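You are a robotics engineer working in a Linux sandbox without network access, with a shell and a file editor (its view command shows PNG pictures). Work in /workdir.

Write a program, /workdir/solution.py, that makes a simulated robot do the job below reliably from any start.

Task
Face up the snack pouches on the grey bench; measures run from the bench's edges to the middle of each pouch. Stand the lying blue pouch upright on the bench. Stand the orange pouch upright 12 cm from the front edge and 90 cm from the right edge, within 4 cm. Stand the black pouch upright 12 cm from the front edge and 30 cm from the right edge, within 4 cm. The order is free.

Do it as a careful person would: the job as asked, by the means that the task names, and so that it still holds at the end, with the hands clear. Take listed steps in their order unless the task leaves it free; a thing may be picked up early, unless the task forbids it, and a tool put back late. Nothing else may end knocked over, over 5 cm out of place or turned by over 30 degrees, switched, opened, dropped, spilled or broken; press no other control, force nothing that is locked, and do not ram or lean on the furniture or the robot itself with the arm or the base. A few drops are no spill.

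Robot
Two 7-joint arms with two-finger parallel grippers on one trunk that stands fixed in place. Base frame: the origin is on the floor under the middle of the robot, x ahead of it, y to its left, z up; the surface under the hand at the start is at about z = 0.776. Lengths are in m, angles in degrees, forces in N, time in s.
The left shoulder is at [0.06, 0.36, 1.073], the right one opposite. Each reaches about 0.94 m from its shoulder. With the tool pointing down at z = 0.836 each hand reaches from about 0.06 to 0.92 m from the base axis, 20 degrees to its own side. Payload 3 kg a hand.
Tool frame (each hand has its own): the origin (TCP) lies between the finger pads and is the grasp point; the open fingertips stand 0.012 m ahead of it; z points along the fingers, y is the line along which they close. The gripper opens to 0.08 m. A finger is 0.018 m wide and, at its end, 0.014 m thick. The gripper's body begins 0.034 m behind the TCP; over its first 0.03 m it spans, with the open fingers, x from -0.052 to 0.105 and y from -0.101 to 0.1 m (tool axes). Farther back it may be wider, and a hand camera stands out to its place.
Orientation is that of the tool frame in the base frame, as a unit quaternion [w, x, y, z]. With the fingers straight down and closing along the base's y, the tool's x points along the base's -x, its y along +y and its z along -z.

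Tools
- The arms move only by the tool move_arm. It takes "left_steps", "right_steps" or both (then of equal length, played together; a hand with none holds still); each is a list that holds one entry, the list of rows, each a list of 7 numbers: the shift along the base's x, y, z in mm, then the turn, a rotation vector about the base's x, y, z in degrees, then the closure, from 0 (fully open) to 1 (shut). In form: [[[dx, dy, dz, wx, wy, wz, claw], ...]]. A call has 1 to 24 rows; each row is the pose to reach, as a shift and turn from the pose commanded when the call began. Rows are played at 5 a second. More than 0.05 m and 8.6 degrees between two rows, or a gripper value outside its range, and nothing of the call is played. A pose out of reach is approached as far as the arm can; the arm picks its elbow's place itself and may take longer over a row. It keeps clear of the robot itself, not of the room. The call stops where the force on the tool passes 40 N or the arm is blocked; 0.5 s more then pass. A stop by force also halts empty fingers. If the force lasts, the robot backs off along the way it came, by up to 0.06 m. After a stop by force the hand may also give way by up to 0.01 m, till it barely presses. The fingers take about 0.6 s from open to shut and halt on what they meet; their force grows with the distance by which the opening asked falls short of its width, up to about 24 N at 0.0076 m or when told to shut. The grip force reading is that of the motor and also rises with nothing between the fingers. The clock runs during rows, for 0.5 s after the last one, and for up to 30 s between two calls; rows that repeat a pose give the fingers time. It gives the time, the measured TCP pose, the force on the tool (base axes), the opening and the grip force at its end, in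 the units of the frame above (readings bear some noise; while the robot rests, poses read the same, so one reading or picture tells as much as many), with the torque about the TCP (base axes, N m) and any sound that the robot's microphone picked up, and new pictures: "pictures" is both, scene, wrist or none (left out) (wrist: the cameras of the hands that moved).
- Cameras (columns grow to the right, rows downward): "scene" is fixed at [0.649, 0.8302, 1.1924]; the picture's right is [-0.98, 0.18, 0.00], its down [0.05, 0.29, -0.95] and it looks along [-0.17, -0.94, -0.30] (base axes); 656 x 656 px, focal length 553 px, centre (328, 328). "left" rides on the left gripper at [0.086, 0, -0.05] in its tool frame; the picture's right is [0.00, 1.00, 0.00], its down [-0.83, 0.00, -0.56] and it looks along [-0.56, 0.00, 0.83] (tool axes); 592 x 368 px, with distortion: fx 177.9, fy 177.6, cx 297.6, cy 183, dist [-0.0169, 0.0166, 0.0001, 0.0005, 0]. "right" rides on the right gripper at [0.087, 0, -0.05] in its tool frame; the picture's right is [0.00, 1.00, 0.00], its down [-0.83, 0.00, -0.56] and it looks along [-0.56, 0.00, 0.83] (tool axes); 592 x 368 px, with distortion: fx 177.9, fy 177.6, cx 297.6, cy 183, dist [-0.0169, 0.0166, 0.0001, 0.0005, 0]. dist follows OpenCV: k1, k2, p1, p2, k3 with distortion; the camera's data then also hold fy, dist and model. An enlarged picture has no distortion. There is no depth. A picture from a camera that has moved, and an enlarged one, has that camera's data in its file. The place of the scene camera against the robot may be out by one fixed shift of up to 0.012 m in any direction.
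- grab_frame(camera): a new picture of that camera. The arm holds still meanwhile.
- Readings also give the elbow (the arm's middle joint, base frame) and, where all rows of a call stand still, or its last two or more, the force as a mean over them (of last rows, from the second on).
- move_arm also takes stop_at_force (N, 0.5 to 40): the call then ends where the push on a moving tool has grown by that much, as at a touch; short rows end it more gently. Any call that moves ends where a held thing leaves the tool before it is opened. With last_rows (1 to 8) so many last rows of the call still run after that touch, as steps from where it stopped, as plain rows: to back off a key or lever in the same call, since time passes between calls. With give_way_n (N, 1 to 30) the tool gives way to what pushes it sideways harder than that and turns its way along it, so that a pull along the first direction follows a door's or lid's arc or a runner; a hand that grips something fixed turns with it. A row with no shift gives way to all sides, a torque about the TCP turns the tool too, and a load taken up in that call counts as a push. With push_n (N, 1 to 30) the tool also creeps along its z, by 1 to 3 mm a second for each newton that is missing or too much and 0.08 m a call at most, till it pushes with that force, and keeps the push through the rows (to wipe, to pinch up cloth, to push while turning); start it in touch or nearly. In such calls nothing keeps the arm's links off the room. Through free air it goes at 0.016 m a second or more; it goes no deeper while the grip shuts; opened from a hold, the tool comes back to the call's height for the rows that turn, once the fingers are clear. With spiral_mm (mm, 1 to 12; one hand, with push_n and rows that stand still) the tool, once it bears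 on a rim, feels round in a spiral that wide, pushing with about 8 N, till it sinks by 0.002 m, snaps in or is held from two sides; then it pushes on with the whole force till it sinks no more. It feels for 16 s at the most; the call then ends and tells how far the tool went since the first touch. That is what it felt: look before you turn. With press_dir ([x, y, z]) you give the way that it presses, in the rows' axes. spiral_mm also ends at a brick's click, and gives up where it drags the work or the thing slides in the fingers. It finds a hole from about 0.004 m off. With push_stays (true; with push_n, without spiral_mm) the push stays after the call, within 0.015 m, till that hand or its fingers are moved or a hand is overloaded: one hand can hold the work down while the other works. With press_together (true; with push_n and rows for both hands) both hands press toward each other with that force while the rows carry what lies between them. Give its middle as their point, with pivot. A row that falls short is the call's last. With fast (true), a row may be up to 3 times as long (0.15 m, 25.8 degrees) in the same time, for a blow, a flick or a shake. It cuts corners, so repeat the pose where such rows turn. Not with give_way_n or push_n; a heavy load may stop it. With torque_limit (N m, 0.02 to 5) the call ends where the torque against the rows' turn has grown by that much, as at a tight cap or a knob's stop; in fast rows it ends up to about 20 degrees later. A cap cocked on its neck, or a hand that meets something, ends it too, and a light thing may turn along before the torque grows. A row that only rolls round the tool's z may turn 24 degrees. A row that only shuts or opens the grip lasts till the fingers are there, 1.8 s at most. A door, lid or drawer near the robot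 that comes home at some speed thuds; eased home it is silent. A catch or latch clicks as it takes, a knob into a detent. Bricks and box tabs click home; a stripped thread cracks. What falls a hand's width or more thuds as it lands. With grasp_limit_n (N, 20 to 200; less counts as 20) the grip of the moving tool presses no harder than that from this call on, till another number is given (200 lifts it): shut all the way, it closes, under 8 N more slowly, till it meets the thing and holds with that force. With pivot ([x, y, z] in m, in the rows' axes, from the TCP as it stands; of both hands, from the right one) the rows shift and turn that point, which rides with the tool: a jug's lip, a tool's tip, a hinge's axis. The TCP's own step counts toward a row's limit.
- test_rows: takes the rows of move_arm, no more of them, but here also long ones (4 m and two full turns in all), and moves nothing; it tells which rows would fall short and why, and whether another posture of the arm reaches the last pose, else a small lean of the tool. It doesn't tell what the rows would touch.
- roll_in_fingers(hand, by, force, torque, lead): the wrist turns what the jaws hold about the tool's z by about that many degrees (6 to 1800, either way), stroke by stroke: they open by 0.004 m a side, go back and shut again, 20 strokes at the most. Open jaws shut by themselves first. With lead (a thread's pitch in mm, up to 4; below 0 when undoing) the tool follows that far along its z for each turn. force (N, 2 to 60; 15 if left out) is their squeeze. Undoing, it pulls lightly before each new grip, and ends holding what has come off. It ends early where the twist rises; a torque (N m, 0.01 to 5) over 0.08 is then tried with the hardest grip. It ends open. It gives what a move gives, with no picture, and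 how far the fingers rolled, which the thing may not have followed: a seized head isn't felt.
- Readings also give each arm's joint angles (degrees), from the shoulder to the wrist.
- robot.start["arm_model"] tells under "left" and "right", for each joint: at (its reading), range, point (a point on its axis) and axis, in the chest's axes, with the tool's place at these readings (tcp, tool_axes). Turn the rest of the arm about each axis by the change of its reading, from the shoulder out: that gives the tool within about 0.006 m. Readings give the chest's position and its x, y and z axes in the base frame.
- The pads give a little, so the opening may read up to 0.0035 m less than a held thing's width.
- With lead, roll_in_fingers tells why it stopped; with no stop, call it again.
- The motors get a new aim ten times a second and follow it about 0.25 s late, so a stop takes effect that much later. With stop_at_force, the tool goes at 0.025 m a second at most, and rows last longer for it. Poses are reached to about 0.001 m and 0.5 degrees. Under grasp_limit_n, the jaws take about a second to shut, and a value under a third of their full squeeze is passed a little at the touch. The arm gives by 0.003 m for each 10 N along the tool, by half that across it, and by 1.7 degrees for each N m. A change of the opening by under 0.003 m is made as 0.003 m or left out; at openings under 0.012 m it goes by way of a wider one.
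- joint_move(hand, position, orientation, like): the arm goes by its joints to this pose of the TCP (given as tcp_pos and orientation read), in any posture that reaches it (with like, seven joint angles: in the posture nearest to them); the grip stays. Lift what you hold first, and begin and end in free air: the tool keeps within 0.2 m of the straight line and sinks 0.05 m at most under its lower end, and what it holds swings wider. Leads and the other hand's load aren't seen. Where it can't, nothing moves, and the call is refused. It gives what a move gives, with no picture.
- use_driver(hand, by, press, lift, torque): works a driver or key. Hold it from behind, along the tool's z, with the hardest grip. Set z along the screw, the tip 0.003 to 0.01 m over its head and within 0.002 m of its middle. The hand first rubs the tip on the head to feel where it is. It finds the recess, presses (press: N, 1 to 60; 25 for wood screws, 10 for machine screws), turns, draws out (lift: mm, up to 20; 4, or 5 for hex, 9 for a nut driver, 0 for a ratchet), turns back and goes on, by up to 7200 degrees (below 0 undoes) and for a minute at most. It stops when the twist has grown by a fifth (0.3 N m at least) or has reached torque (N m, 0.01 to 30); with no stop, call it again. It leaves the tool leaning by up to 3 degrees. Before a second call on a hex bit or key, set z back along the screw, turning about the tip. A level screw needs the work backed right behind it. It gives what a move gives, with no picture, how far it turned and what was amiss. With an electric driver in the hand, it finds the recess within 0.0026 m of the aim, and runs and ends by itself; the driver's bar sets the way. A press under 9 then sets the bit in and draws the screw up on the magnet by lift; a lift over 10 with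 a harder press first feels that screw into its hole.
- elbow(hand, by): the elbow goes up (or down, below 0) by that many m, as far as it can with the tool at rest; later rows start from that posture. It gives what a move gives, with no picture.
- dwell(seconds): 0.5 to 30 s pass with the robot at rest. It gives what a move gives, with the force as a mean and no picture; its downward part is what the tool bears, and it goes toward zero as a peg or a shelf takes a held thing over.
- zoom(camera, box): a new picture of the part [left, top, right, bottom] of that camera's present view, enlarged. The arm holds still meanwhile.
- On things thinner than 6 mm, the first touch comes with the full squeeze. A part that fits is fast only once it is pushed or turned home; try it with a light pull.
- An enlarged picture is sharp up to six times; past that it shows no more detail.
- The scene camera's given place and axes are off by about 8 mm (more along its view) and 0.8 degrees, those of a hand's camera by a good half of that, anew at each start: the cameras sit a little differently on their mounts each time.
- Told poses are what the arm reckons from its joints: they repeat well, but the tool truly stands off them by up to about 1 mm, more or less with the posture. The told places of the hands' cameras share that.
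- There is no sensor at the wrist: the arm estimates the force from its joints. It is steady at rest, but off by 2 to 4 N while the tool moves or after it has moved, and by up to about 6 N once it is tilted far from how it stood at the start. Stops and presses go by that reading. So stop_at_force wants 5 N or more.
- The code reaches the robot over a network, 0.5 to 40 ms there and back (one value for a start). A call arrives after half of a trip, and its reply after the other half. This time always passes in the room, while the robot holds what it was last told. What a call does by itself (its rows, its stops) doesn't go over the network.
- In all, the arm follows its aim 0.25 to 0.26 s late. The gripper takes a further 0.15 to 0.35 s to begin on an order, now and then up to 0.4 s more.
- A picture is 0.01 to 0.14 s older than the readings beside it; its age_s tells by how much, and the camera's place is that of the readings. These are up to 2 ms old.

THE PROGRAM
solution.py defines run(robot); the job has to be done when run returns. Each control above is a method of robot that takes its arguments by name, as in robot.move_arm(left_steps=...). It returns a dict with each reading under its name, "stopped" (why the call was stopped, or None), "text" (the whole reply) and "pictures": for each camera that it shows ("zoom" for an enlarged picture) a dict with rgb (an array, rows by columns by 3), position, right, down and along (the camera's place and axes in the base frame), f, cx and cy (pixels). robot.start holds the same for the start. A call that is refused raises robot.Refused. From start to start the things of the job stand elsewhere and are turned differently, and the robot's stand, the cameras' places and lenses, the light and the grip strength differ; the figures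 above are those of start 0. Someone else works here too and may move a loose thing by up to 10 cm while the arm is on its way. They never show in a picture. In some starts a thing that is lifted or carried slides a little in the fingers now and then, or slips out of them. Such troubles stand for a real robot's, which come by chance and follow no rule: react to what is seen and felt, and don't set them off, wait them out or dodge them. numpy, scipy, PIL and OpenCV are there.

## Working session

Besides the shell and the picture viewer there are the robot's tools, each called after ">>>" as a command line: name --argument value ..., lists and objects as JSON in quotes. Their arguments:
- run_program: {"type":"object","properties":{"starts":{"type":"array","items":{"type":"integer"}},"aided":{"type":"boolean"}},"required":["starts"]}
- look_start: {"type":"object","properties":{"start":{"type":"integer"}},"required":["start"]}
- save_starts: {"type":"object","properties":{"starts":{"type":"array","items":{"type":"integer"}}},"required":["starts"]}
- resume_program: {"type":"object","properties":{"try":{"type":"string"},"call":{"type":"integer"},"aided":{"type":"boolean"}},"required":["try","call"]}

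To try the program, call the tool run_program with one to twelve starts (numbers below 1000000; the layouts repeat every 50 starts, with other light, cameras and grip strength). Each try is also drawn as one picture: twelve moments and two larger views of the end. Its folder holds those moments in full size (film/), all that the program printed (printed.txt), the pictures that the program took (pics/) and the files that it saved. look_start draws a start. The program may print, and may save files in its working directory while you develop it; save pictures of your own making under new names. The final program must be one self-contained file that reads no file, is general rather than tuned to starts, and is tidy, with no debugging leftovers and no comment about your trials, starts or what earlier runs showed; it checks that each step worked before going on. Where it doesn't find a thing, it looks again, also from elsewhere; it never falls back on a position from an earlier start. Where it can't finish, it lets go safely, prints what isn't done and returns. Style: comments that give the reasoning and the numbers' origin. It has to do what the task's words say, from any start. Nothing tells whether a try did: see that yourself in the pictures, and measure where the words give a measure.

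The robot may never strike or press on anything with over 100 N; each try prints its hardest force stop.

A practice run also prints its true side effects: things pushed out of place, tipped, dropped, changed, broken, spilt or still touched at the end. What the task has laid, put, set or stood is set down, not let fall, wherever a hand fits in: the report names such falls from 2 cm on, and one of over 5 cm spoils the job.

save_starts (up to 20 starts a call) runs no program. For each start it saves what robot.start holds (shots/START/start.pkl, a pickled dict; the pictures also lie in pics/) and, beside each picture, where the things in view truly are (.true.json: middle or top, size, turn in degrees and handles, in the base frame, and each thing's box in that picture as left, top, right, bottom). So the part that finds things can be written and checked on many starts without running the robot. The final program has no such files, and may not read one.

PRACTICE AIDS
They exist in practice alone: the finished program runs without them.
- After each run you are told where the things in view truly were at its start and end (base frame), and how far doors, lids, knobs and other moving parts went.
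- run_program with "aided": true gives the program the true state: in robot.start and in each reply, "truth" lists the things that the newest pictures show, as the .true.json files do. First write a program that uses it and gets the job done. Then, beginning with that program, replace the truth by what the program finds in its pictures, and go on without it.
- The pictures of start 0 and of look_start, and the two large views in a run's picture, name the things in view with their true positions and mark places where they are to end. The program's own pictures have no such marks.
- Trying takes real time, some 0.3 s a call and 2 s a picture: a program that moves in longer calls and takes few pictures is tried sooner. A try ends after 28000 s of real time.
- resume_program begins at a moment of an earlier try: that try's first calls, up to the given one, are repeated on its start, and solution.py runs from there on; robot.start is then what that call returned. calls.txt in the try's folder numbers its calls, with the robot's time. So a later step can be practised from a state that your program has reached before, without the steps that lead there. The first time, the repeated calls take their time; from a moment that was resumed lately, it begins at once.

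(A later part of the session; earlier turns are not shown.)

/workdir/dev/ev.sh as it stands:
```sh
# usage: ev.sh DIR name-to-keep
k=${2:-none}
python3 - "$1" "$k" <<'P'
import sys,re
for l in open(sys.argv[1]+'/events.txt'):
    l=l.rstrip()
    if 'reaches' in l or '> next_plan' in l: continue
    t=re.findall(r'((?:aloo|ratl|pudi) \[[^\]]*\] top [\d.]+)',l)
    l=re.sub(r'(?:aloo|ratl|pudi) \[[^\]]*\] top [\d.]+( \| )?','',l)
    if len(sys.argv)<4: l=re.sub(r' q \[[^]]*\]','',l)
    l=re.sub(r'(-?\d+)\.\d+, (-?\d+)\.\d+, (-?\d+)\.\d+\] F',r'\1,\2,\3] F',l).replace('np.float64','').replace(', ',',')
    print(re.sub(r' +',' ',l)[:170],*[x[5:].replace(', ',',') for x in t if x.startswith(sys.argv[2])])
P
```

>>> run_program --starts '[50,51,52,53,54,55,56,57,58,59,60,61]' --aided true

```text
start 50: the program ran to its end; ended at 177 s after 108 calls; force stops 0; side effects: none; picture: runs/025_start50/film.png
truly, at the start (base frame, m): aloo sev pouch middle [0.599, -0.02, 0.814], turned -90.0 degrees; filling bench top [0.8, 0.26, 0.776], turned -90.0 degrees; ratlami sev pouch middle [0.755, 0.176, 0.917], turned -165.0 degrees; pudina mix pouch middle [0.758, -0.374, 0.917], turned 61.0 degrees; lid middle [0.725, 0.465, 0.835], turned -88.0 degrees; food box middle [0.725, 0.465, 0.806], turned -88.0 degrees; vanilla round pack middle [0.52, 0.55, 0.798], turned -90.0 degrees
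truly, at the end (base frame, m): aloo sev pouch middle [0.654, 0.004, 0.916]; filling bench top [0.8, 0.26, 0.776], turned -90.0 degrees; ratlami sev pouch middle [0.519, 0.312, 0.917]; pudina mix pouch middle [0.512, -0.281, 0.917]
truly, parts that move: scanner clear key slides from 0 (shut) to 3 (open) mm: -0 at the start, -0 to -0 on the way, -0 at the end
Looking again: the blue pouch is not where it lay
Done: the orange pouch is standing, 12.6 cm from the front edge and 89.6 cm from the right edge.
Done: the blue pouch is standing, 26.1 cm from the front edge and 59.1 cm from the right edge.
Done: the black pouch is standing, 11.9 cm from the front edge and 30.7 cm from the right edge.

start 51: the program ran to its end; ended at 151 s after 91 calls; force stops 0; side effects: none; picture: runs/025_start51/film.png
truly, at the start (base frame, m): aloo sev pouch middle [0.649, 0.03, 0.814], turned -90.0 degrees; filling bench top [0.85, 0.31, 0.776], turned -90.0 degrees; ratlami sev pouch middle [0.754, 0.221, 0.917], turned -20.0 degrees; pudina mix pouch middle [0.815, -0.437, 0.917], turned -47.0 degrees; lid middle [0.775, 0.515, 0.835], turned -88.0 degrees; food box middle [0.775, 0.515, 0.806], turned -88.0 degrees
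truly, at the end (base frame, m): aloo sev pouch middle [0.696, 0.054, 0.916]; filling bench top [0.85, 0.31, 0.776], turned -90.0 degrees; ratlami sev pouch middle [0.566, 0.366, 0.917]; pudina mix pouch middle [0.561, -0.229, 0.917]
truly, parts that move: scanner clear key slides from 0 (shut) to 3 (open) mm: -0 at the start, -0 to -0 on the way, -0 at the end
Done: the orange pouch is standing, 11.9 cm from the front edge and 90.4 cm from the right edge.
Done: the blue pouch is standing, 25.7 cm from the front edge and 59.5 cm from the right edge.
Done: the black pouch is standing, 12.5 cm from the front edge and 30.5 cm from the right edge.

start 52: the program ran to its end; ended at 158 s after 95 calls; force stops 0; side effects: none; picture: runs/025_start52/film.png
truly, at the start (base frame, m): aloo sev pouch middle [0.549, 0.08, 0.814], turned -90.0 degrees; filling bench top [0.75, 0.36, 0.776], turned -90.0 degrees; ratlami sev pouch middle [0.713, 0.31, 0.917], turned 178.0 degrees; pudina mix pouch middle [0.727, -0.144, 0.917], turned 19.0 degrees; lid middle [0.675, 0.565, 0.835], turned -88.0 degrees; vanilla round pack middle [0.47, 0.65, 0.798], turned -90.0 degrees; food box middle [0.675, 0.565, 0.806], turned -88.0 degrees
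truly, at the end (base frame, m): aloo sev pouch middle [0.602, 0.09, 0.916]; filling bench top [0.75, 0.36, 0.776], turned -90.0 degrees; ratlami sev pouch middle [0.473, 0.409, 0.917]; pudina mix pouch middle [0.466, -0.196, 0.917]
truly, parts that move: print key slides from 0 (shut) to 3 (open) mm: -0 at the start, -0 to -0 on the way, -0 at the end
Done: the orange pouch is standing, 12.6 cm from the front edge and 89.8 cm from the right edge.
Done: the blue pouch is standing, 25.8 cm from the front edge and 57.7 cm from the right edge.
Done: the black pouch is standing, 12.1 cm from the front edge and 29.2 cm from the right edge.

start 53: the program ran to its end; ended at 146 s after 95 calls; force stops 0; side effects: none; picture: runs/025_start53/film.png
truly, at the start (base frame, m): aloo sev pouch middle [0.649, 0.03, 0.814], turned -90.0 degrees; ratlami sev pouch middle [0.788, 0.256, 0.917], turned -55.0 degrees; pudina mix pouch middle [0.828, -0.232, 0.917], turned -131.0 degrees; lid middle [0.775, 0.515, 0.835], turned -88.0 degrees; food box middle [0.775, 0.515, 0.806], turned -88.0 degrees; vanilla round pack middle [0.57, 0.6, 0.798], turned -90.0 degrees
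truly, at the end (base frame, m): aloo sev pouch middle [0.702, 0.071, 0.916]; filling bench top [0.85, 0.31, 0.776], turned -90.0 degrees; ratlami sev pouch middle [0.569, 0.372, 0.917]; pudina mix pouch middle [0.561, -0.231, 0.917]
truly, parts that move: print key slides from 0 (shut) to 3 (open) mm: -0 at the start, -0 to -0 on the way, -0 at the end
Done: the orange pouch is standing, 12.6 cm from the front edge and 90.6 cm from the right edge.
Done: the blue pouch is standing, 26.1 cm from the front edge and 60.9 cm from the right edge.
Done: the black pouch is standing, 12.1 cm from the front edge and 30.5 cm from the right edge.

start 54: the program ran to its end; ended at 161 s after 92 calls; force stops 0; side effects: none; picture: runs/025_start54/film.png
truly, at the start (base frame, m): aloo sev pouch middle [0.549, 0.03, 0.814], turned -90.0 degrees; filling bench top [0.75, 0.31, 0.776], turned -90.0 degrees; ratlami sev pouch middle [0.707, 0.305, 0.917], turned -170.0 degrees; pudina mix pouch middle [0.727, -0.357, 0.917], turned 53.0 degrees; lid middle [0.675, 0.515, 0.835], turned -88.0 degrees; food box middle [0.675, 0.515, 0.806], turned -88.0 degrees
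truly, at the end (base frame, m): aloo sev pouch middle [0.598, 0.045, 0.916]; filling bench top [0.75, 0.31, 0.776], turned -90.0 degrees; ratlami sev pouch middle [0.469, 0.342, 0.917]; pudina mix pouch middle [0.461, -0.24, 0.917]
truly, parts that move: print key slides from 0 (shut) to 3 (open) mm: -0 at the start, -0 to -0 on the way, -0 at the end; label printer switch slides from 0 (shut) to 12 (open) mm: 12 at the start, 12 to 12 on the way, 12 at the end
Done: the orange pouch is standing, 12.4 cm from the front edge and 87.9 cm from the right edge.
Done: the blue pouch is standing, 25.3 cm from the front edge and 58.7 cm from the right edge.
Done: the black pouch is standing, 11.5 cm from the front edge and 30.3 cm from the right edge.

start 55: the program ran to its end; ended at 149 s after 90 calls; force stops 0; side effects: none; picture: runs/025_start55/film.png
truly, at the start (base frame, m): aloo sev pouch middle [0.599, -0.02, 0.814], turned -90.0 degrees; filling bench top [0.8, 0.26, 0.776], turned -90.0 degrees; ratlami sev pouch middle [0.664, 0.248, 0.917], turned 148.0 degrees; pudina mix pouch middle [0.775, -0.49, 0.917], turned -18.0 degrees; lid middle [0.725, 0.465, 0.835], turned -88.0 degrees; food box middle [0.725, 0.465, 0.806], turned -88.0 degrees; vanilla round pack middle [0.52, 0.55, 0.798], turned -90.0 degrees
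truly, at the end (base frame, m): aloo sev pouch middle [0.652, 0.008, 0.916]; filling bench top [0.8, 0.26, 0.776], turned -90.0 degrees; ratlami sev pouch middle [0.517, 0.31, 0.917]; pudina mix pouch middle [0.51, -0.286, 0.917]
truly, parts that move: scanner clear key slides from 0 (shut) to 3 (open) mm: -0 at the start, -0 to -0 on the way, -0 at the end; print key slides from 0 (shut) to 3 (open) mm: -0 at the start, -0 to -0 on the way, -0 at the end
Done: the orange pouch is standing, 11.6 cm from the front edge and 89.5 cm from the right edge.
Done: the blue pouch is standing, 25.4 cm from the front edge and 59.2 cm from the right edge.
Done: the black pouch is standing, 11.9 cm from the front edge and 29.4 cm from the right edge.

start 56: the program ran to its end; ended at 155 s after 89 calls; force stops 0; side effects: none; picture: runs/025_start56/film.png
truly, at the start (base frame, m): aloo sev pouch middle [0.599, 0.03, 0.814], turned -90.0 degrees; filling bench top [0.8, 0.31, 0.776], turned -90.0 degrees; ratlami sev pouch middle [0.755, 0.234, 0.917], turned -149.0 degrees; pudina mix pouch middle [0.781, -0.369, 0.917], turned 144.0 degrees; lid middle [0.725, 0.515, 0.835], turned -88.0 degrees; food box middle [0.725, 0.515, 0.806], turned -88.0 degrees; vanilla round pack middle [0.52, 0.6, 0.798], turned -90.0 degrees
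truly, at the end (base frame, m): aloo sev pouch middle [0.647, 0.046, 0.916]; filling bench top [0.8, 0.31, 0.776], turned -90.0 degrees; ratlami sev pouch middle [0.514, 0.354, 0.917]; pudina mix pouch middle [0.507, -0.243, 0.917]
truly, parts that move: print key slides from 0 (shut) to 3 (open) mm: -0 at the start, -0 to -0 on the way, -0 at the end
Done: the orange pouch is standing, 11.7 cm from the front edge and 90.0 cm from the right edge.
Done: the blue pouch is standing, 24.9 cm from the front edge and 59.5 cm from the right edge.
Done: the black pouch is standing, 11.3 cm from the front edge and 30.1 cm from the right edge.

start 57: the program ran to its end; ended at 153 s after 97 calls; force stops 0; side effects: none; picture: runs/025_start57/film.png
truly, at the start (base frame, m): aloo sev pouch middle [0.649, 0.03, 0.814], turned -90.0 degrees; filling bench top [0.85, 0.31, 0.776], turned -90.0 degrees; ratlami sev pouch middle [0.713, 0.32, 0.917], turned 162.0 degrees; pudina mix pouch middle [0.825, -0.381, 0.917], turned 44.0 degrees; lid middle [0.775, 0.515, 0.835], turned -88.0 degrees; food box middle [0.775, 0.515, 0.806], turned -88.0 degrees; vanilla round pack middle [0.57, 0.6, 0.798], turned -90.0 degrees
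truly, at the end (base frame, m): aloo sev pouch middle [0.688, 0.061, 0.916]; filling bench top [0.85, 0.31, 0.776], turned -90.0 degrees; ratlami sev pouch middle [0.567, 0.363, 0.917]; pudina mix pouch middle [0.565, -0.246, 0.917]
truly, parts that move: print key slides from 0 (shut) to 3 (open) mm: -0 at the start, -0 to -0 on the way, -0 at the end; scanner clear key slides from 0 (shut) to 3 (open) mm: -0 at the start, -0 to -0 on the way, -0 at the end
Done: the orange pouch is standing, 12.2 cm from the front edge and 89.3 cm from the right edge.
Done: the blue pouch is standing, 24.7 cm from the front edge and 59.5 cm from the right edge.
Done: the black pouch is standing, 12.8 cm from the front edge and 28.6 cm from the right edge.

start 58: the program ran to its end; ended at 183 s after 106 calls; force stops 0; side effects: none; picture: runs/025_start58/film.png
truly, at the start (base frame, m): aloo sev pouch middle [0.549, 0.03, 0.814], turned -90.0 degrees; filling bench top [0.75, 0.31, 0.776], turned -90.0 degrees; ratlami sev pouch middle [0.725, 0.265, 0.917], turned 172.0 degrees; pudina mix pouch middle [0.708, -0.386, 0.917], turned 161.0 degrees; lid middle [0.675, 0.515, 0.835], turned -88.0 degrees; food box middle [0.675, 0.515, 0.806], turned -88.0 degrees; vanilla round pack middle [0.47, 0.6, 0.798], turned -90.0 degrees
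truly, at the end (base frame, m): aloo sev pouch middle [0.599, 0.059, 0.916]; filling bench top [0.75, 0.31, 0.776], turned -90.0 degrees; ratlami sev pouch middle [0.469, 0.357, 0.917]; pudina mix pouch middle [0.464, -0.238, 0.917]
truly, parts that move: print key slides from 0 (shut) to 3 (open) mm: -0 at the start, -0 to -0 on the way, -0 at the end
Looking again: the blue pouch is not where it lay
Done: the orange pouch is standing, 12.0 cm from the front edge and 89.2 cm from the right edge.
Done: the blue pouch is standing, 24.9 cm from the front edge and 59.7 cm from the right edge.
Done: the black pouch is standing, 11.9 cm from the front edge and 30.0 cm from the right edge.

start 59: the program ran to its end; ended at 147 s after 96 calls; force stops 0; side effects: none; picture: runs/025_start59/film.png
truly, at the start (base frame, m): aloo sev pouch middle [0.649, 0.08, 0.814], turned -90.0 degrees; filling bench top [0.85, 0.36, 0.776], turned -90.0 degrees; ratlami sev pouch middle [0.755, 0.377, 0.917], turned -175.0 degrees; pudina mix pouch middle [0.843, -0.354, 0.917], turned -143.0 degrees
truly, at the end (base frame, m): aloo sev pouch middle [0.69, 0.109, 0.916]; filling bench top [0.85, 0.36, 0.776], turned -90.0 degrees; ratlami sev pouch middle [0.562, 0.422, 0.917]; pudina mix pouch middle [0.551, -0.186, 0.917]
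truly, parts that move: print key slides from 0 (shut) to 3 (open) mm: -0 at the start, -0 to -0 on the way, -0 at the end
Done: the orange pouch is standing, 12.1 cm from the front edge and 90.6 cm from the right edge.
Done: the blue pouch is standing, 25.6 cm from the front edge and 59.4 cm from the right edge.
Done: the black pouch is standing, 11.1 cm from the front edge and 30.1 cm from the right edge.

start 60: the program ran to its end; ended at 192 s after 121 calls; force stops 0; side effects: none; picture: runs/025_start60/film.png
truly, at the start (base frame, m): aloo sev pouch middle [0.599, 0.08, 0.814], turned -90.0 degrees; ratlami sev pouch middle [0.77, 0.36, 0.917], turned -62.0 degrees; pudina mix pouch middle [0.776, -0.321, 0.917], turned -65.0 degrees
truly, at the end (base frame, m): aloo sev pouch middle [0.604, 0.104, 0.916]; filling bench top [0.8, 0.36, 0.776], turned -90.0 degrees; ratlami sev pouch middle [0.513, 0.422, 0.917]; pudina mix pouch middle [0.513, -0.189, 0.917]
truly, parts that move: print key slides from 0 (shut) to 3 (open) mm: -0 at the start, -0 to -0 on the way, -0 at the end; label printer lid turns from 0 (shut) to 105 (open) degrees: -0 at the start, -0 to -0 on the way, -0 at the end
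Looking again: the blue pouch is not where it lay
Done: the orange pouch is standing, 11.5 cm from the front edge and 90.4 cm from the right edge.
Done: the blue pouch is standing, 20.8 cm from the front edge and 58.7 cm from the right edge.
Done: the black pouch is standing, 11.9 cm from the front edge and 29.7 cm from the right edge.

start 61: the program ran to its end; ended at 154 s after 100 calls; force stops 0; side effects: none; picture: runs/025_start61/film.png
truly, at the start (base frame, m): aloo sev pouch middle [0.649, 0.08, 0.814], turned -90.0 degrees; filling bench top [0.85, 0.36, 0.776], turned -90.0 degrees; ratlami sev pouch middle [0.713, 0.393, 0.917], turned 169.0 degrees; pudina mix pouch middle [0.836, -0.302, 0.917], turned 25.0 degrees; vanilla round pack middle [0.57, 0.65, 0.798], turned -90.0 degrees
truly, at the end (base frame, m): aloo sev pouch middle [0.692, 0.099, 0.916]; filling bench top [0.85, 0.36, 0.776], turned -90.0 degrees; ratlami sev pouch middle [0.56, 0.412, 0.917]; pudina mix pouch middle [0.557, -0.172, 0.917]
truly, parts that move: print key slides from 0 (shut) to 3 (open) mm: -0 at the start, -0 to -0 on the way, -0 at the end
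Done: the orange pouch is standing, 11.5 cm from the front edge and 89.9 cm from the right edge.
Done: the blue pouch is standing, 25.0 cm from the front edge and 58.4 cm from the right edge.
Done: the black pouch is standing, 11.9 cm from the front edge and 31.3 cm from the right edge.
```

```bash
cd /workdir && for s in 50 58; do echo == $s; bash dev/ev.sh runs/025_start$s aloo | grep -B9 -m1 'SETBACK' | grep -v 'look [0-9]'| sed 's/stopped in row.*the  / TOUCH /' | cut -c1-150; done; echo == 60; bash dev/ev.sh runs/025_start60 aloo | sed -n '/> stand_up/,/next_plan.*black/p' | grep -v -e 'look [0-9]' -e 'find orange' -e 'find black' -e '> drift' | sed 's/stopped in row.*the  / TOUCH /' | cut -c1-150; python3 dev/grips.py runs/025_* | grep -e ' 0 0 ' -e SLIP
```

```text
== 50
 52.6 > stand_up
 63.4 r [0.536,-0.02,1.14,89,-7,0] F [-1.5,0.1,-0.5] w 0.056 0.1  [0.599,-0.02,0.814] top 0.852
 65.3 r [0.537,-0.021,0.922,90,-8,-0] F [0.7,1.4,-1.4] w 0.056 0.1  [0.599,-0.02,0.814] top 0.852
 65.3 find blue face down [0.595,-0.03] 179 b 0 fit 0.89 sc 0.784
 67.4 r [0.635,-0.031,0.877,88,-8,-0] F [1.5,1.2,-0.7] w 0.056 0.0  [0.557,-0.067,0.814] top 0.852
 69.3 r [0.634,-0.03,0.854,88,-8,-0] F [1.0,0.6,1.6] w 0.056 0.1  TOUCH [0.548,-0.074,0.8] top 0.849
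 69.3 find None
 69.3 SETBACK stand_up the blue pouch is not where it lay
== 58
 53.2 > stand_up
 63.9 r [0.483,0.028,1.139,91,-8,0] F [-0.2,-0.4,1.2] w 0.0559 0.0  [0.549,0.03,0.814] top 0.852
 65.8 r [0.483,0.028,0.922,91,-8,-0] F [0.7,-0.6,1.1] w 0.0559 0.1  [0.549,0.03,0.814] top 0.852
 65.8 find blue face down [0.549,0.025] 179 b 0 fit 0.87 sc 0.737
 68.7 r [0.589,0.024,0.876,88,-7,-0] F [-0.7,-0.7,0.7] w 0.0559 0.0  [0.498,-0.055,0.814] top 0.852
 71.2 r [0.59,0.025,0.842,88,-8,0] F [-0.3,0.0,4.1] w 0.0559 0.4  TOUCH [0.496,-0.054,0.8] top 0.849
 71.2 find None
 71.2 SETBACK stand_up the blue pouch is not where it lay
== 60
 51.6 > stand_up
 62.9 r [0.533,0.076,1.14,88,-8,0] F [1.9,-0.3,0.3] w 0.056 0.1  [0.599,0.08,0.814] top 0.852
 65.5 r [0.534,0.078,0.922,88,-8,-0] F [0.7,-1.8,-0.8] w 0.056 0.1  [0.599,0.08,0.814] top 0.852
 65.5 find blue face down [0.596,0.077] 179 b 0 fit 0.84 sc 0.703
 67.6 r [0.636,0.077,0.877,88,-7,-0] F [0.9,0.0,2.1] w 0.056 0.0  [0.591,0.022,0.814] top 0.852
 70.0 r [0.636,0.078,0.844,88,-8,-0] F [0.3,0.6,3.5] w 0.056 0.2  TOUCH [0.589,0.023,0.8] top 0.849
 70.0 find None
 70.0 SETBACK stand_up the blue pouch is not where it lay
 70.0 > recover
 71.9 r [0.636,0.077,0.844,88,-8,0] F [0.0,0.0,3.4] w 0.0596 0.0  [0.589,0.022,0.8] top 0.848
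 71.9 > survey
 77.4 r [0.392,-0.246,1.272,40,0,-8] F [0.9,-1.6,1.4] w 0.06 0.1  [0.589,0.022,0.8] top 0.848
 79.2 r [0.3,-0.24,1.32,0,0,-16] F [0.1,-1.3,-1.9] w 0.06 0.0  [0.589,0.022,0.8] top 0.848
 79.2 find blue face down [0.581,0.015] -179 b 0 fit 0.61 sc 0.101
 79.2 < next_plan ('right','blue',(inf),(-1.01),[0.621,0.016,0.852,91.432,-8.0,-0.0],[0.661,0.113,1.082,90.0,-10.0,0.0])
 79.2 > stand_up
 89.9 r [0.521,0.013,1.141,91,-8,0] F [1.4,-0.3,1.7] w 0.056 0.1  [0.589,0.022,0.8] top 0.848
 92.6 r [0.521,0.015,0.922,91,-7,0] F [1.2,-0.9,0.8] w 0.056 0.0  [0.589,0.022,0.8] top 0.848
 92.6 find blue face down [0.585,0.018] -177 b 0 fit 0.76 sc 0.633
 94.7 r [0.624,0.021,0.876,92,-8,-0] F [1.1,-2.1,0.3] w 0.056 0.1  [0.589,0.022,0.8] top 0.848
 96.8 r [0.626,0.02,0.852,92,-8,-0] F [-0.3,-1.2,3.9] w 0.0559 0.1  TOUCH [0.589,0.022,0.8] top 0.848
 96.8 find blue face down [0.599,0.023] -176 b 0 fit 0.48 sc 0.545
 98.2 r [0.625,0.021,0.85,92,-8,0] F [2.0,-2.6,9.1] w 0.0558 0.1  [0.589,0.022,0.8] top 0.848
 101.8 r [0.522,0.114,0.847,90,-8,0] F [4.7,-4.2,9.4] w 0.0566 1.7  [0.492,0.104,0.8] top 0.856
 103.3 r [0.421,0.114,0.918,90,-7,0] F [1.4,-1.8,0.6] w 0.056 0.0  [0.491,0.104,0.799] top 0.849
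 103.3 find blue face down [0.491,0.101] -177 b 0 fit 0.68 sc 0.617
 105.4 r [0.53,0.103,0.877,92,-7,-0] F [0.8,-1.2,1.7] w 0.056 0.0  [0.491,0.104,0.799] top 0.848
 107.6 r [0.531,0.104,0.852,92,-8,-0] F [-1.1,0.2,2.6] w 0.056 0.5  TOUCH [0.491,0.104,0.799] top 0.848
 107.6 find blue face down [0.503,0.106] -174 b 0 fit 0.43 sc 0.489
 108.9 r [0.531,0.104,0.848,92,-8,0] F [0.3,0.5,9.3] w 0.056 0.0  [0.491,0.103,0.799] top 0.848
 109.8 r [0.522,0.115,0.847,90,-8,0] F [6.5,-5.2,13.0] w 0.0557 0.1  [0.484,0.111,0.799] top 0.853
 111.3 r [0.42,0.114,0.916,90,-7,0] F [2.4,-1.0,1.3] w 0.056 0.1  [0.483,0.112,0.799] top 0.849
 111.3 find blue face down [0.487,0.112] -180 b 0 fit 0.68 sc 0.594
 114.7 r [0.331,0.113,0.788,90,-54,-0] F [-0.9,1.8,-0.2] w 0.056 0.1  [0.483,0.112,0.799] top 0.848
 117.0 r [0.375,0.112,0.788,89,-54,-0] F [-1.3,0.3,-1.3] w 0.056 0.1  [0.483,0.112,0.799] top 0.848
 118.5 r [0.388,0.112,0.826,90,-55,0] F [-1.4,0.8,-2.8] w 0.0562 0.4  [0.488,0.112,0.805] top 0.848
 118.5 > pinch
 122.0 r [0.388,0.112,0.826,90,-54,-0] F [0.2,-0.7,-1.5] w 0.0016 18.4  [0.501,0.11,0.81] top 0.848
 126.3 r [0.664,0.112,1.033,89,-10,0] F [0.8,0.4,2.3] w 0.001 30.9  [0.667,0.114,0.916] top 1.067
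 127.7 r [0.664,0.112,1.082,90,-9,0] F [1.1,-0.6,-4.7] w 0.0013 19.4  [0.666,0.109,0.946] top 1.098
 127.7 > set_down
 128.4 r [0.664,0.112,1.077,90,-9,0] F [0.9,-1.5,-2.4] w 0.0014 18.7  [0.666,0.109,0.941] top 1.094
 129.2 r [0.664,0.112,1.072,90,-9,0] F [0.9,-0.6,-2.9] w 0.0014 18.8  [0.666,0.105,0.935] top 1.087
 130.0 r [0.664,0.112,1.066,90,-9,0] F [0.9,0.4,-2.3] w 0.0014 18.7  [0.667,0.106,0.93] top 1.082
 130.7 r [0.663,0.112,1.062,90,-9,0] F [0.3,-2.0,-2.9] w 0.0014 18.9  [0.667,0.106,0.926] top 1.077
 131.4 r [0.664,0.112,1.056,90,-9,0] F [-0.2,-1.9,-1.7] w 0.0014 18.9  [0.666,0.106,0.923] top 1.074
 132.3 r [0.665,0.112,1.052,90,-9,0] F [2.0,-1.3,-0.9] w 0.0014 19.2  [0.667,0.106,0.921] top 1.072
 133.0 r [0.664,0.112,1.047,90,-9,0] F [0.7,-2.3,-0.2] w 0.0013 18.7  [0.666,0.109,0.919] top 1.07
 134.3 r [0.664,0.111,1.042,90,-9,0] F [0.5,-2.0,1.1] w 0.001 30.7  [0.665,0.109,0.917] top 1.068
 134.3 > let_go
 135.5 r [0.664,0.112,1.041,90,-10,0] F [1.0,-0.1,0.5] w 0.016 0.1  [0.64,0.116,0.917] top 1.056
 137.7 r [0.664,0.112,1.04,90,-9,0] F [1.6,-1.5,0.2] w 0.0605 0.1  [0.622,0.119,0.917] top 1.058
 139.7 r [0.664,0.111,1.089,90,-9,0] F [1.8,-0.7,0.3] w 0.0605 0.0  [0.604,0.104,0.916] top 1.057
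 139.7 < drift 0.032
 142.8 r [0.639,0.112,1.024,90,-10,-0] F [0.7,-0.2,1.7] w 0.0604 0.0  [0.598,0.103,0.915] top 1.053
 145.0 r [0.638,0.111,1.09,90,-10,0] F [1.9,-0.8,-0.4] w 0.0605 0.0  [0.605,0.104,0.916] top 1.056
 145.0 < drift 0.011
 145.0 > survey
 150.9 r [0.332,-0.241,1.304,13,0,-13] F [2.4,-0.5,0.2] w 0.0605 0.1  [0.604,0.104,0.916] top 1.056
 151.8 r [0.3,-0.241,1.32,0,-0,-16] F [1.9,-0.4,-0.6] w 0.0605 0.1  [0.604,0.104,0.916] top 1.056
 151.8 find blue standing [0.606,0.1] -159 b 0.024 fit 0.50 sc 0.066
 151.8 < next_plan ('right','black',(inf),(-2.45),[0.768,-0.329,1.028,-68.514,0.0,-0.0],[0.518,-0.187,1.082,-90.0,0.0,-0.0])
025_start50  orange sq 20.0 w 17 0 0 0 0 0 0 0 0 0 0                     rel z 1.048 mid 0.919 top 1.066 | -3/1.064 1/1.059 0/1.059 
025_start51  black  sq 19.5 w 16 16 16 8 0 0 0 0 0 0 0                   rel z 1.048 mid 0.918 top 1.067 | -3/1.063 -6/1.059 -6/1.059 
025_start54  blue   sq 23.7 w 17 17 17 11 6 0 0 0 0                      rel z 1.052 mid 0.918 top 1.063 | -2/1.060 -16/1.056 -13/1.057 
025_start55  orange sq 20.8 w 18 16 6 0 0 0 0 0 0 0 0 0 0                rel z 1.042 mid 0.917 top 1.061 | 2/1.061 0/1.059 -1/1.059 
025_start55  black  sq 21.2 w 18 18 0 0 0 0 0 0 0 0 0 0                  rel z 1.042 mid 0.917 top 1.061 | -2/1.062 -6/1.058 -5/1.059 
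025_start56  black  sq 22.6 w 17 18 17 0 0 0 0 0 0 0 0 0                 rel z 1.047 mid 0.917 top 1.066 | -3/1.061 -5/1.060 -6/1.059 
025_start57  orange sq 19.0 w 17 15 14 6 8 0 0 0 0 0 0 0 0               rel z 1.038 mid 0.916 top 1.061 | 2/1.061 0/1.059 0/1.059 
025_start60  black  sq 18.9 w 17 14 0 0 0 0 0 0 0 0 0 0                  rel z 1.043 mid 0.918 top 1.063 | 3/1.063 -10/1.057 -6/1.058 Exception ignored on flushing sys.stdout:
BrokenPipeError: [Errno 32] Broken pipe
```

```bash
cd /workdir; wc -l dev/main.py; sed -n 1,270p dev/main.py
```

```text
782 dev/main.py
"""Face up three snack pouches on a bench, with two arms and their wrist cameras.

Both hands look down on the bench. Its edges are fitted as straight colour steps, the pouches by
matching a model of their shape and print. A standing pouch is pinched by its top seal, carried just
above the bench, turned to face the front and lowered until the bench takes its weight. A lying one
offers nothing to pinch, so it is slid until its seal overhangs the front edge, taken there and swung
up about its foot. After every such move the bench is looked at anew, and what is amiss is done again.

Lengths are in m, angles in degrees, forces in N; x is ahead of the robot, y to its left.
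"""
import itertools
from dataclasses import dataclass, replace
from functools import lru_cache, partial

import cv2
import numpy as np
from scipy.linalg import null_space
from scipy.ndimage import gaussian_filter
from scipy.spatial import cKDTree
from scipy.spatial.transform import Rotation

# ---------------------------------------------------------------- the job

BENCH_Z = 0.776
# Colour: (from the front edge, from the right edge, accepted error). The task allows 4 cm, of which
# 1.5 cm are left to the cameras. Blue may stand anywhere that keeps it out of the others' way.
PLACES = {"orange": (.12, .90, .025), "blue": (.25, .60, .09), "black": (.12, .30, .025)}
ROUNDS = 14

# ---------------------------------------------------------------- the pouches

# Outline of the product: half its width and half its thickness at these heights above its foot.
HEIGHT = .283
LEVELS = [0, .02, .05, .08, .12, .175, .223, .26, HEIGHT]
HALF_WIDTH = [.065, .076, .074, .074, .077, .085, .090, .0925, .0925]
HALF_THICKNESS = [.036, .037, .038, .038, .034, .026, .014, .002, .001]
STANDING, FACE_DOWN, FACE_UP = "standing", "face down", "face up"

# Printed colours as (mean, spread) of log brightness, log red/green and log blue/green, all taken
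# relative to the grey bench, which cancels a camera's exposure and colour cast.
BEIGE = ((.50, .16, -.21), (.25, .035, .04))
PALE_BLUE = ((.27, -.07, -.07), (.18, .03, .03))
YELLOW = ((-.02, .30, -.90), (.22, .06, .20))
# The zones of the print: top, back and front stripe, round window, lower front.
PRINTS = {
    "blue": (((-.05, -.27, .42), (.28, .12, .13)), BEIGE, YELLOW, BEIGE),
    "orange": (((-.05, .66, -.43), (.22, .14, .11)), PALE_BLUE, YELLOW, PALE_BLUE),
    "black": (((-.60, .07, -.06), (.38, .035, .04)), BEIGE,
              ((-.62, -.18, -.78), (.22, .08, .22)), ((-.82, .16, -.20), (.20, .10, .12))),
}
GOOD_FIT = .3  # a fit runs from -1 (background only) to 1; lettering and gloss cost about half

# Where the hands look from: x, a common shift along y, z, and the lean that brings the whole bench
# into view below the fingers. The steep view shows the bench's front edge without the face under
# it; the oblique ones show more of a standing pouch's print.
STEEP = (.40, 0, 1.33, 8)
OBLIQUE = ((.30, 0, 1.32, 16), (.30, -.1, 1.28, 20), (.30, .1, 1.28, 20))

# ---------------------------------------------------------------- the handling

PINCH_DEPTH = .031  # below the top edge: a shallower pinch creeps off, a deeper one crumples the film
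SQUEEZE = 22  # enough for a pouch; from 30 N on the film works itself around the pads and stays hooked
PINCH_Z = BENCH_Z + HEIGHT - PINCH_DEPTH
CARRY_Z = PINCH_Z + .054  # a hanging pouch stretches and creeps in the fingers, by up to 5 cm in all
HOVER_Z = BENCH_Z + HEIGHT + .03  # the fingertips, 12 mm ahead of the tool point, clear the seal
BELLY_Z = BENCH_Z + 2 * max(HALF_THICKNESS)
BELLY = .04  # a lying pouch is heaviest this far footward of its middle
BELLY_LEAN = 8  # its slope there; leaning by as much, both fingers bear on it
BELLY_DENT = .005  # beyond the first touch, for some 8 N: twice what the pads need to outgrip the bench
OVERHANG = PINCH_DEPTH + .025  # leaves room for the lower finger to pass the bench's edge
EDGE_LEAN = 55  # from the vertical; flatter, the wrist would come too near the trunk
SCOOP = .05  # at this height over the bench a lifted seal slopes like the leaning pads
WEIGHT_STEP = 2.3  # a good half of a pouch's 4 N


def wrap(angle):
    return (angle + 180) % 360 - 180


def heading(angle):
    return np.array([np.cos(np.radians(angle)), np.sin(np.radians(angle))])


def about_z(angle):
    return Rotation.from_euler("z", angle, degrees=True)


class Setback(Exception):
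    """A step did not work out, so the bench has to be looked at anew."""


class Hooked(Exception):
    """The film will not come off a finger; moving away would carry the pouch off and drop it."""


# ---------------------------------------------------------------- seeing


def skin(level, across, side, state, bend):
    """Points of the film; across runs from -1 to 1, side is 1 on the front and -1 on the back."""
    half_thickness = np.interp(level, LEVELS, HALF_THICKNESS)
    depth = side * half_thickness * (1 - across ** 2) ** .8  # a lens-shaped section
    width = across * np.interp(level, LEVELS, HALF_WIDTH)
    if state == STANDING:
        # The empty upper half keeps a bend from being handled; bend is how far the seal stands forward.
        return np.stack([depth + bend * np.maximum(2 * level / HEIGHT - 1, 0) ** 2, width, level], -1)
    # A lying pouch sags, so that its underside follows the bench.
    return np.stack([level - HEIGHT / 2, width, half_thickness + .004 + (depth if state == FACE_UP else -depth)], -1)


@lru_cache(None)
def patches(state, rows, bend=0):
    """The film cut into patches: their middles, outward normals as long as their areas, print zones."""
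    columns = rows // 2
    level, across, side = (v.ravel() for v in np.meshgrid(
        (np.arange(rows) + .5) * HEIGHT / rows, (np.arange(columns) + .5) * 2 / columns - 1, [1, -1]))
    up, over = HEIGHT / rows / 2, .999 / columns
    film = partial(skin, state=state, bend=bend)
    points = film(level, across, side)
    normals = np.cross(film(level + up, across, side) - film(level - up, across, side),
                       film(level, across + over, side) - film(level, across - over, side))
    normals *= np.sign((normals * (points - film(level, across, 0))).sum(1))[:, None]
    window = np.hypot(across * np.interp(level, LEVELS, HALF_WIDTH), level - .085) < .06
    zone = np.select([level > .175, (side < 0) | (level > .15), window, level > .122], [0, 1, 2, 0], 3)
    return points.astype(np.float32), normals.astype(np.float32), zone


@dataclass
class Pouch:
    colour: str
    state: str
    xy: np.ndarray  # its middle
    yaw: float  # where its front faces if it stands, where its top points if it lies
    bend: float = 0.
    fit: float = 0.
    score: float = 0.

    def along(self, distance):
        return self.xy + distance * heading(self.yaw)

    def points(self):
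        return about_z(self.yaw).apply(patches(self.state, 14)[0]) + [*self.xy, BENCH_Z]


class View:
    """A wrist camera's picture, turned into evidence for and against each printed colour."""

    def __init__(self, picture, arm):
        self.picture = picture
        self.position = np.array(picture["position"], np.float32)
        self.axes = np.array([picture["right"], picture["down"], picture["along"]], np.float32)
        light = np.log(cv2.GaussianBlur(picture["rgb"].astype(np.float32), (0, 0), 1.) + 6)
        rays = self.rays()
        self.free = self.past_fingers(rays, arm)

        # A camera's first picture shows the whole bench and little of the pouches. It serves all
        # later ones as the standard of grey and of what colours the background has.
        first = arm.first_view or self
        if first is self:
            ground = self.position + rays * (BENCH_Z - self.position[2]) / np.minimum(rays[..., 2:], -1e-3)
            within_reach = (abs(ground[..., 0] - .7) < .2) & (abs(ground[..., 1]) < .45)
            self.grey = np.median(light[within_reach & (self.free > 0)], 0)
        red, green, blue = np.moveaxis(light - first.grey, -1, 0)
        self.colours = np.dstack([(red + green + blue) / 3, red - green, blue - green])
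        cell, bins = np.array([.1, .025, .025]), np.array([51, 101, 101])
        index = np.clip(np.round(self.colours / cell).astype(int) + bins // 2, 0, bins - 1)
        index = np.ravel_multi_index(np.moveaxis(index, -1, 0), bins)
        if first is self:
            counts = np.bincount(index[self.free > 0], minlength=bins.prod()).reshape(bins)
            self.histogram = gaussian_filter(counts / counts.sum() / cell.prod(), .8).ravel()
        self.background = first.histogram[index] + .05
        self.maps = {}

    def rays(self):
        p = self.picture
        lens = np.array([[p["f"], 0, p["cx"]], [0, p["fy"], p["cy"]], [0, 0, 1]])
        pixels = np.dstack(np.indices(p["rgb"].shape[:2], np.float32)[::-1])
        flat = cv2.undistortPoints(pixels.reshape(-1, 1, 2), lens, np.array(p["dist"], float))
        return np.dstack([flat.reshape(pixels.shape), np.ones(pixels.shape[:2])]) @ self.axes

    def past_fingers(self, rays, arm):
        """1 where a ray passes the hand, whose black pads would pass for the black pouch, else 0."""
        eye, rays = arm.turn.inv().apply(self.position - arm.position), rays @ arm.turn.as_matrix()
        free = True
        for face in (-.012, .012):  # a finger is 18 mm wide; its links spread outward behind it
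            hit = eye + rays * (face - eye[0]) / np.minimum(rays[..., :1], -1e-3)
            aside, behind = abs(hit[..., 1]) - arm.opening / 2, .02 - hit[..., 2]
            free = free & (behind < .045) & ~((behind > 0) & (aside > -.008) & (aside < .025 + behind))
        return free.astype(np.float32)

    def project(self, x, y, z):
        p = self.picture
        x, y, z = x - self.position[0], y - self.position[1], z - self.position[2]
        right, down, along = (a[0] * x + a[1] * y + a[2] * z for a in self.axes)
        u, v = (np.clip(w / np.maximum(along, 1e-3), -3, 3) for w in (right, down))
        square = u * u + v * v
        bend = 1 + square * (p["dist"][0] + p["dist"][1] * square)  # the other terms are under a pixel
        return (p["f"] * u * bend + p["cx"]).astype(np.float32), (p["fy"] * v * bend + p["cy"]).astype(np.float32)

    def evidence(self, colour, zone):
        """For each pixel, from -1 to 1: the log odds that it shows this zone and not the background."""
        if (colour, zone) not in self.maps:
            mean, spread = PRINTS[colour][zone]
            log_density = (-.5 * (((self.colours - mean) / spread) ** 2).sum(-1)
                           - np.log((2 * np.pi) ** 1.5 * np.prod(spread)))
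            odds = np.clip((log_density - np.log(self.background)) / 2, -1, 1)
            self.maps[colour, zone] = (odds * self.free).astype(np.float32)
        return self.maps[colour, zone]

    def drift(self, earlier, pouch):
        """How far a standing pouch's filled half has moved across the view since an earlier one from here."""
        def colours(view, places):
            # Brightness counts for little, since the other hand's shadow comes and goes.
            return cv2.remap(view.colours, *view.project(*np.moveaxis(places, -1, 0)), cv2.INTER_LINEAR) / [.6, .12, .12]

        points = pouch.points()
        points = points[None, points[:, 2] < BENCH_Z + .175]
        across = null_space(points.mean(1) - self.position).T
        shifts = np.array(list(itertools.product(np.arange(-.1, .101, .004), repeat=2))) @ across
        change = np.linalg.norm(colours(self, points + shifts[:, None]) - colours(earlier, points), axis=-1)
        return np.linalg.norm(shifts[np.tanh(change).mean(1).argmin()])

    def edge(self, axis, span, stretch):
        """Where the bench ends toward low x (axis 0) or low y (axis 1), or None if it doesn't show."""
        across, along = np.arange(*span, .002), np.arange(*stretch, .005)
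        strengths = []
        for slope in np.linspace(-.03, .03, 13):  # the camera may sit a little askew
            a, b = np.broadcast_arrays(across[:, None] + slope * (along - along.mean()), along)
            u, v = self.project(*((a, b) if axis == 0 else (b, a)), BENCH_Z)
            seen = cv2.remap(self.free, u, v, cv2.INTER_NEAREST)
            colours = cv2.remap(self.colours, u, v, cv2.INTER_LINEAR) / [.25, .04, .04]
            # A step in colour over 16 mm, with the bench's grey on its inner side.
            step = np.tanh(np.linalg.norm(colours[8:] - colours[:-8], axis=-1) / 2)
            grey = np.linalg.norm(colours[8:], axis=-1) < 2.2
            strengths.append((step * grey * seen[8:] * seen[:-8]).mean(1))
        strength = max(strengths, key=np.max)
        if strength.max() < .45:
            return None
        peak = np.maximum(strength - .6 * strength.max(), 0) * (abs(np.arange(len(strength)) - strength.argmax()) < 6)
        return across[4:-4] @ peak / peak.sum()


def match(views, pouch, poses, rows):
    """For poses (x, y, yaw): the evidence summed over the solid angle that the pouch fills, and that angle."""
    points, normals, zones = patches(pouch.state, rows, pouch.bend)
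    poses = np.asarray(poses, np.float32)
    cos, sin = np.cos(np.radians(poses[:, 2:])), np.sin(np.radians(poses[:, 2:]))
    scores, filled = np.zeros((4, len(poses))), np.zeros(len(poses))
    for zone in np.unique(zones):
        (px, py, pz), (nx, ny, nz) = points[zones == zone].T, normals[zones == zone].T
        area = np.sqrt(nx * nx + ny * ny + nz * nz)
        x, y, z = poses[:, :1] + cos * px - sin * py, poses[:, 1:2] + sin * px + cos * py, pz + BENCH_Z
        for view in views:
            dx, dy, dz = view.position[0] - x, view.position[1] - y, view.position[2] - z
            square = dx * dx + dy * dy + dz * dz
            facing = np.maximum((cos * nx - sin * ny) * dx + (sin * nx + cos * ny) * dy + nz * dz, 0) / np.sqrt(square)
            # Film seen at a grazing angle mirrors its surroundings, so it counts for less.
            angle = facing / square * np.minimum(1.5 * facing / area, 1)
            u, v = view.project(x, y, z)
            scores[zone] += (angle * cv2.remap(view.evidence(pouch.colour, zone), u, v, cv2.INTER_LINEAR)).sum(1)
            filled += (angle * cv2.remap(view.free, u, v, cv2.INTER_NEAREST)).sum(1)
    # Blue and black have the same beige back, so it counts only along with the top or the window.
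    scores[1] = np.minimum(scores[1], 4 * (np.maximum(scores[0], 0) + np.maximum(scores[2], 0)))
    return scores.sum(0), filled


def climb(views, pouch, step, rows):
    """Moves the pouch in steps of that size for as long as it matches better."""
    pose = np.array([*pouch.xy, pouch.yaw])
    moves = np.array(list(itertools.product((0, -step, step), repeat=3))) * [1, 1, np.degrees(1 / .08)]
```

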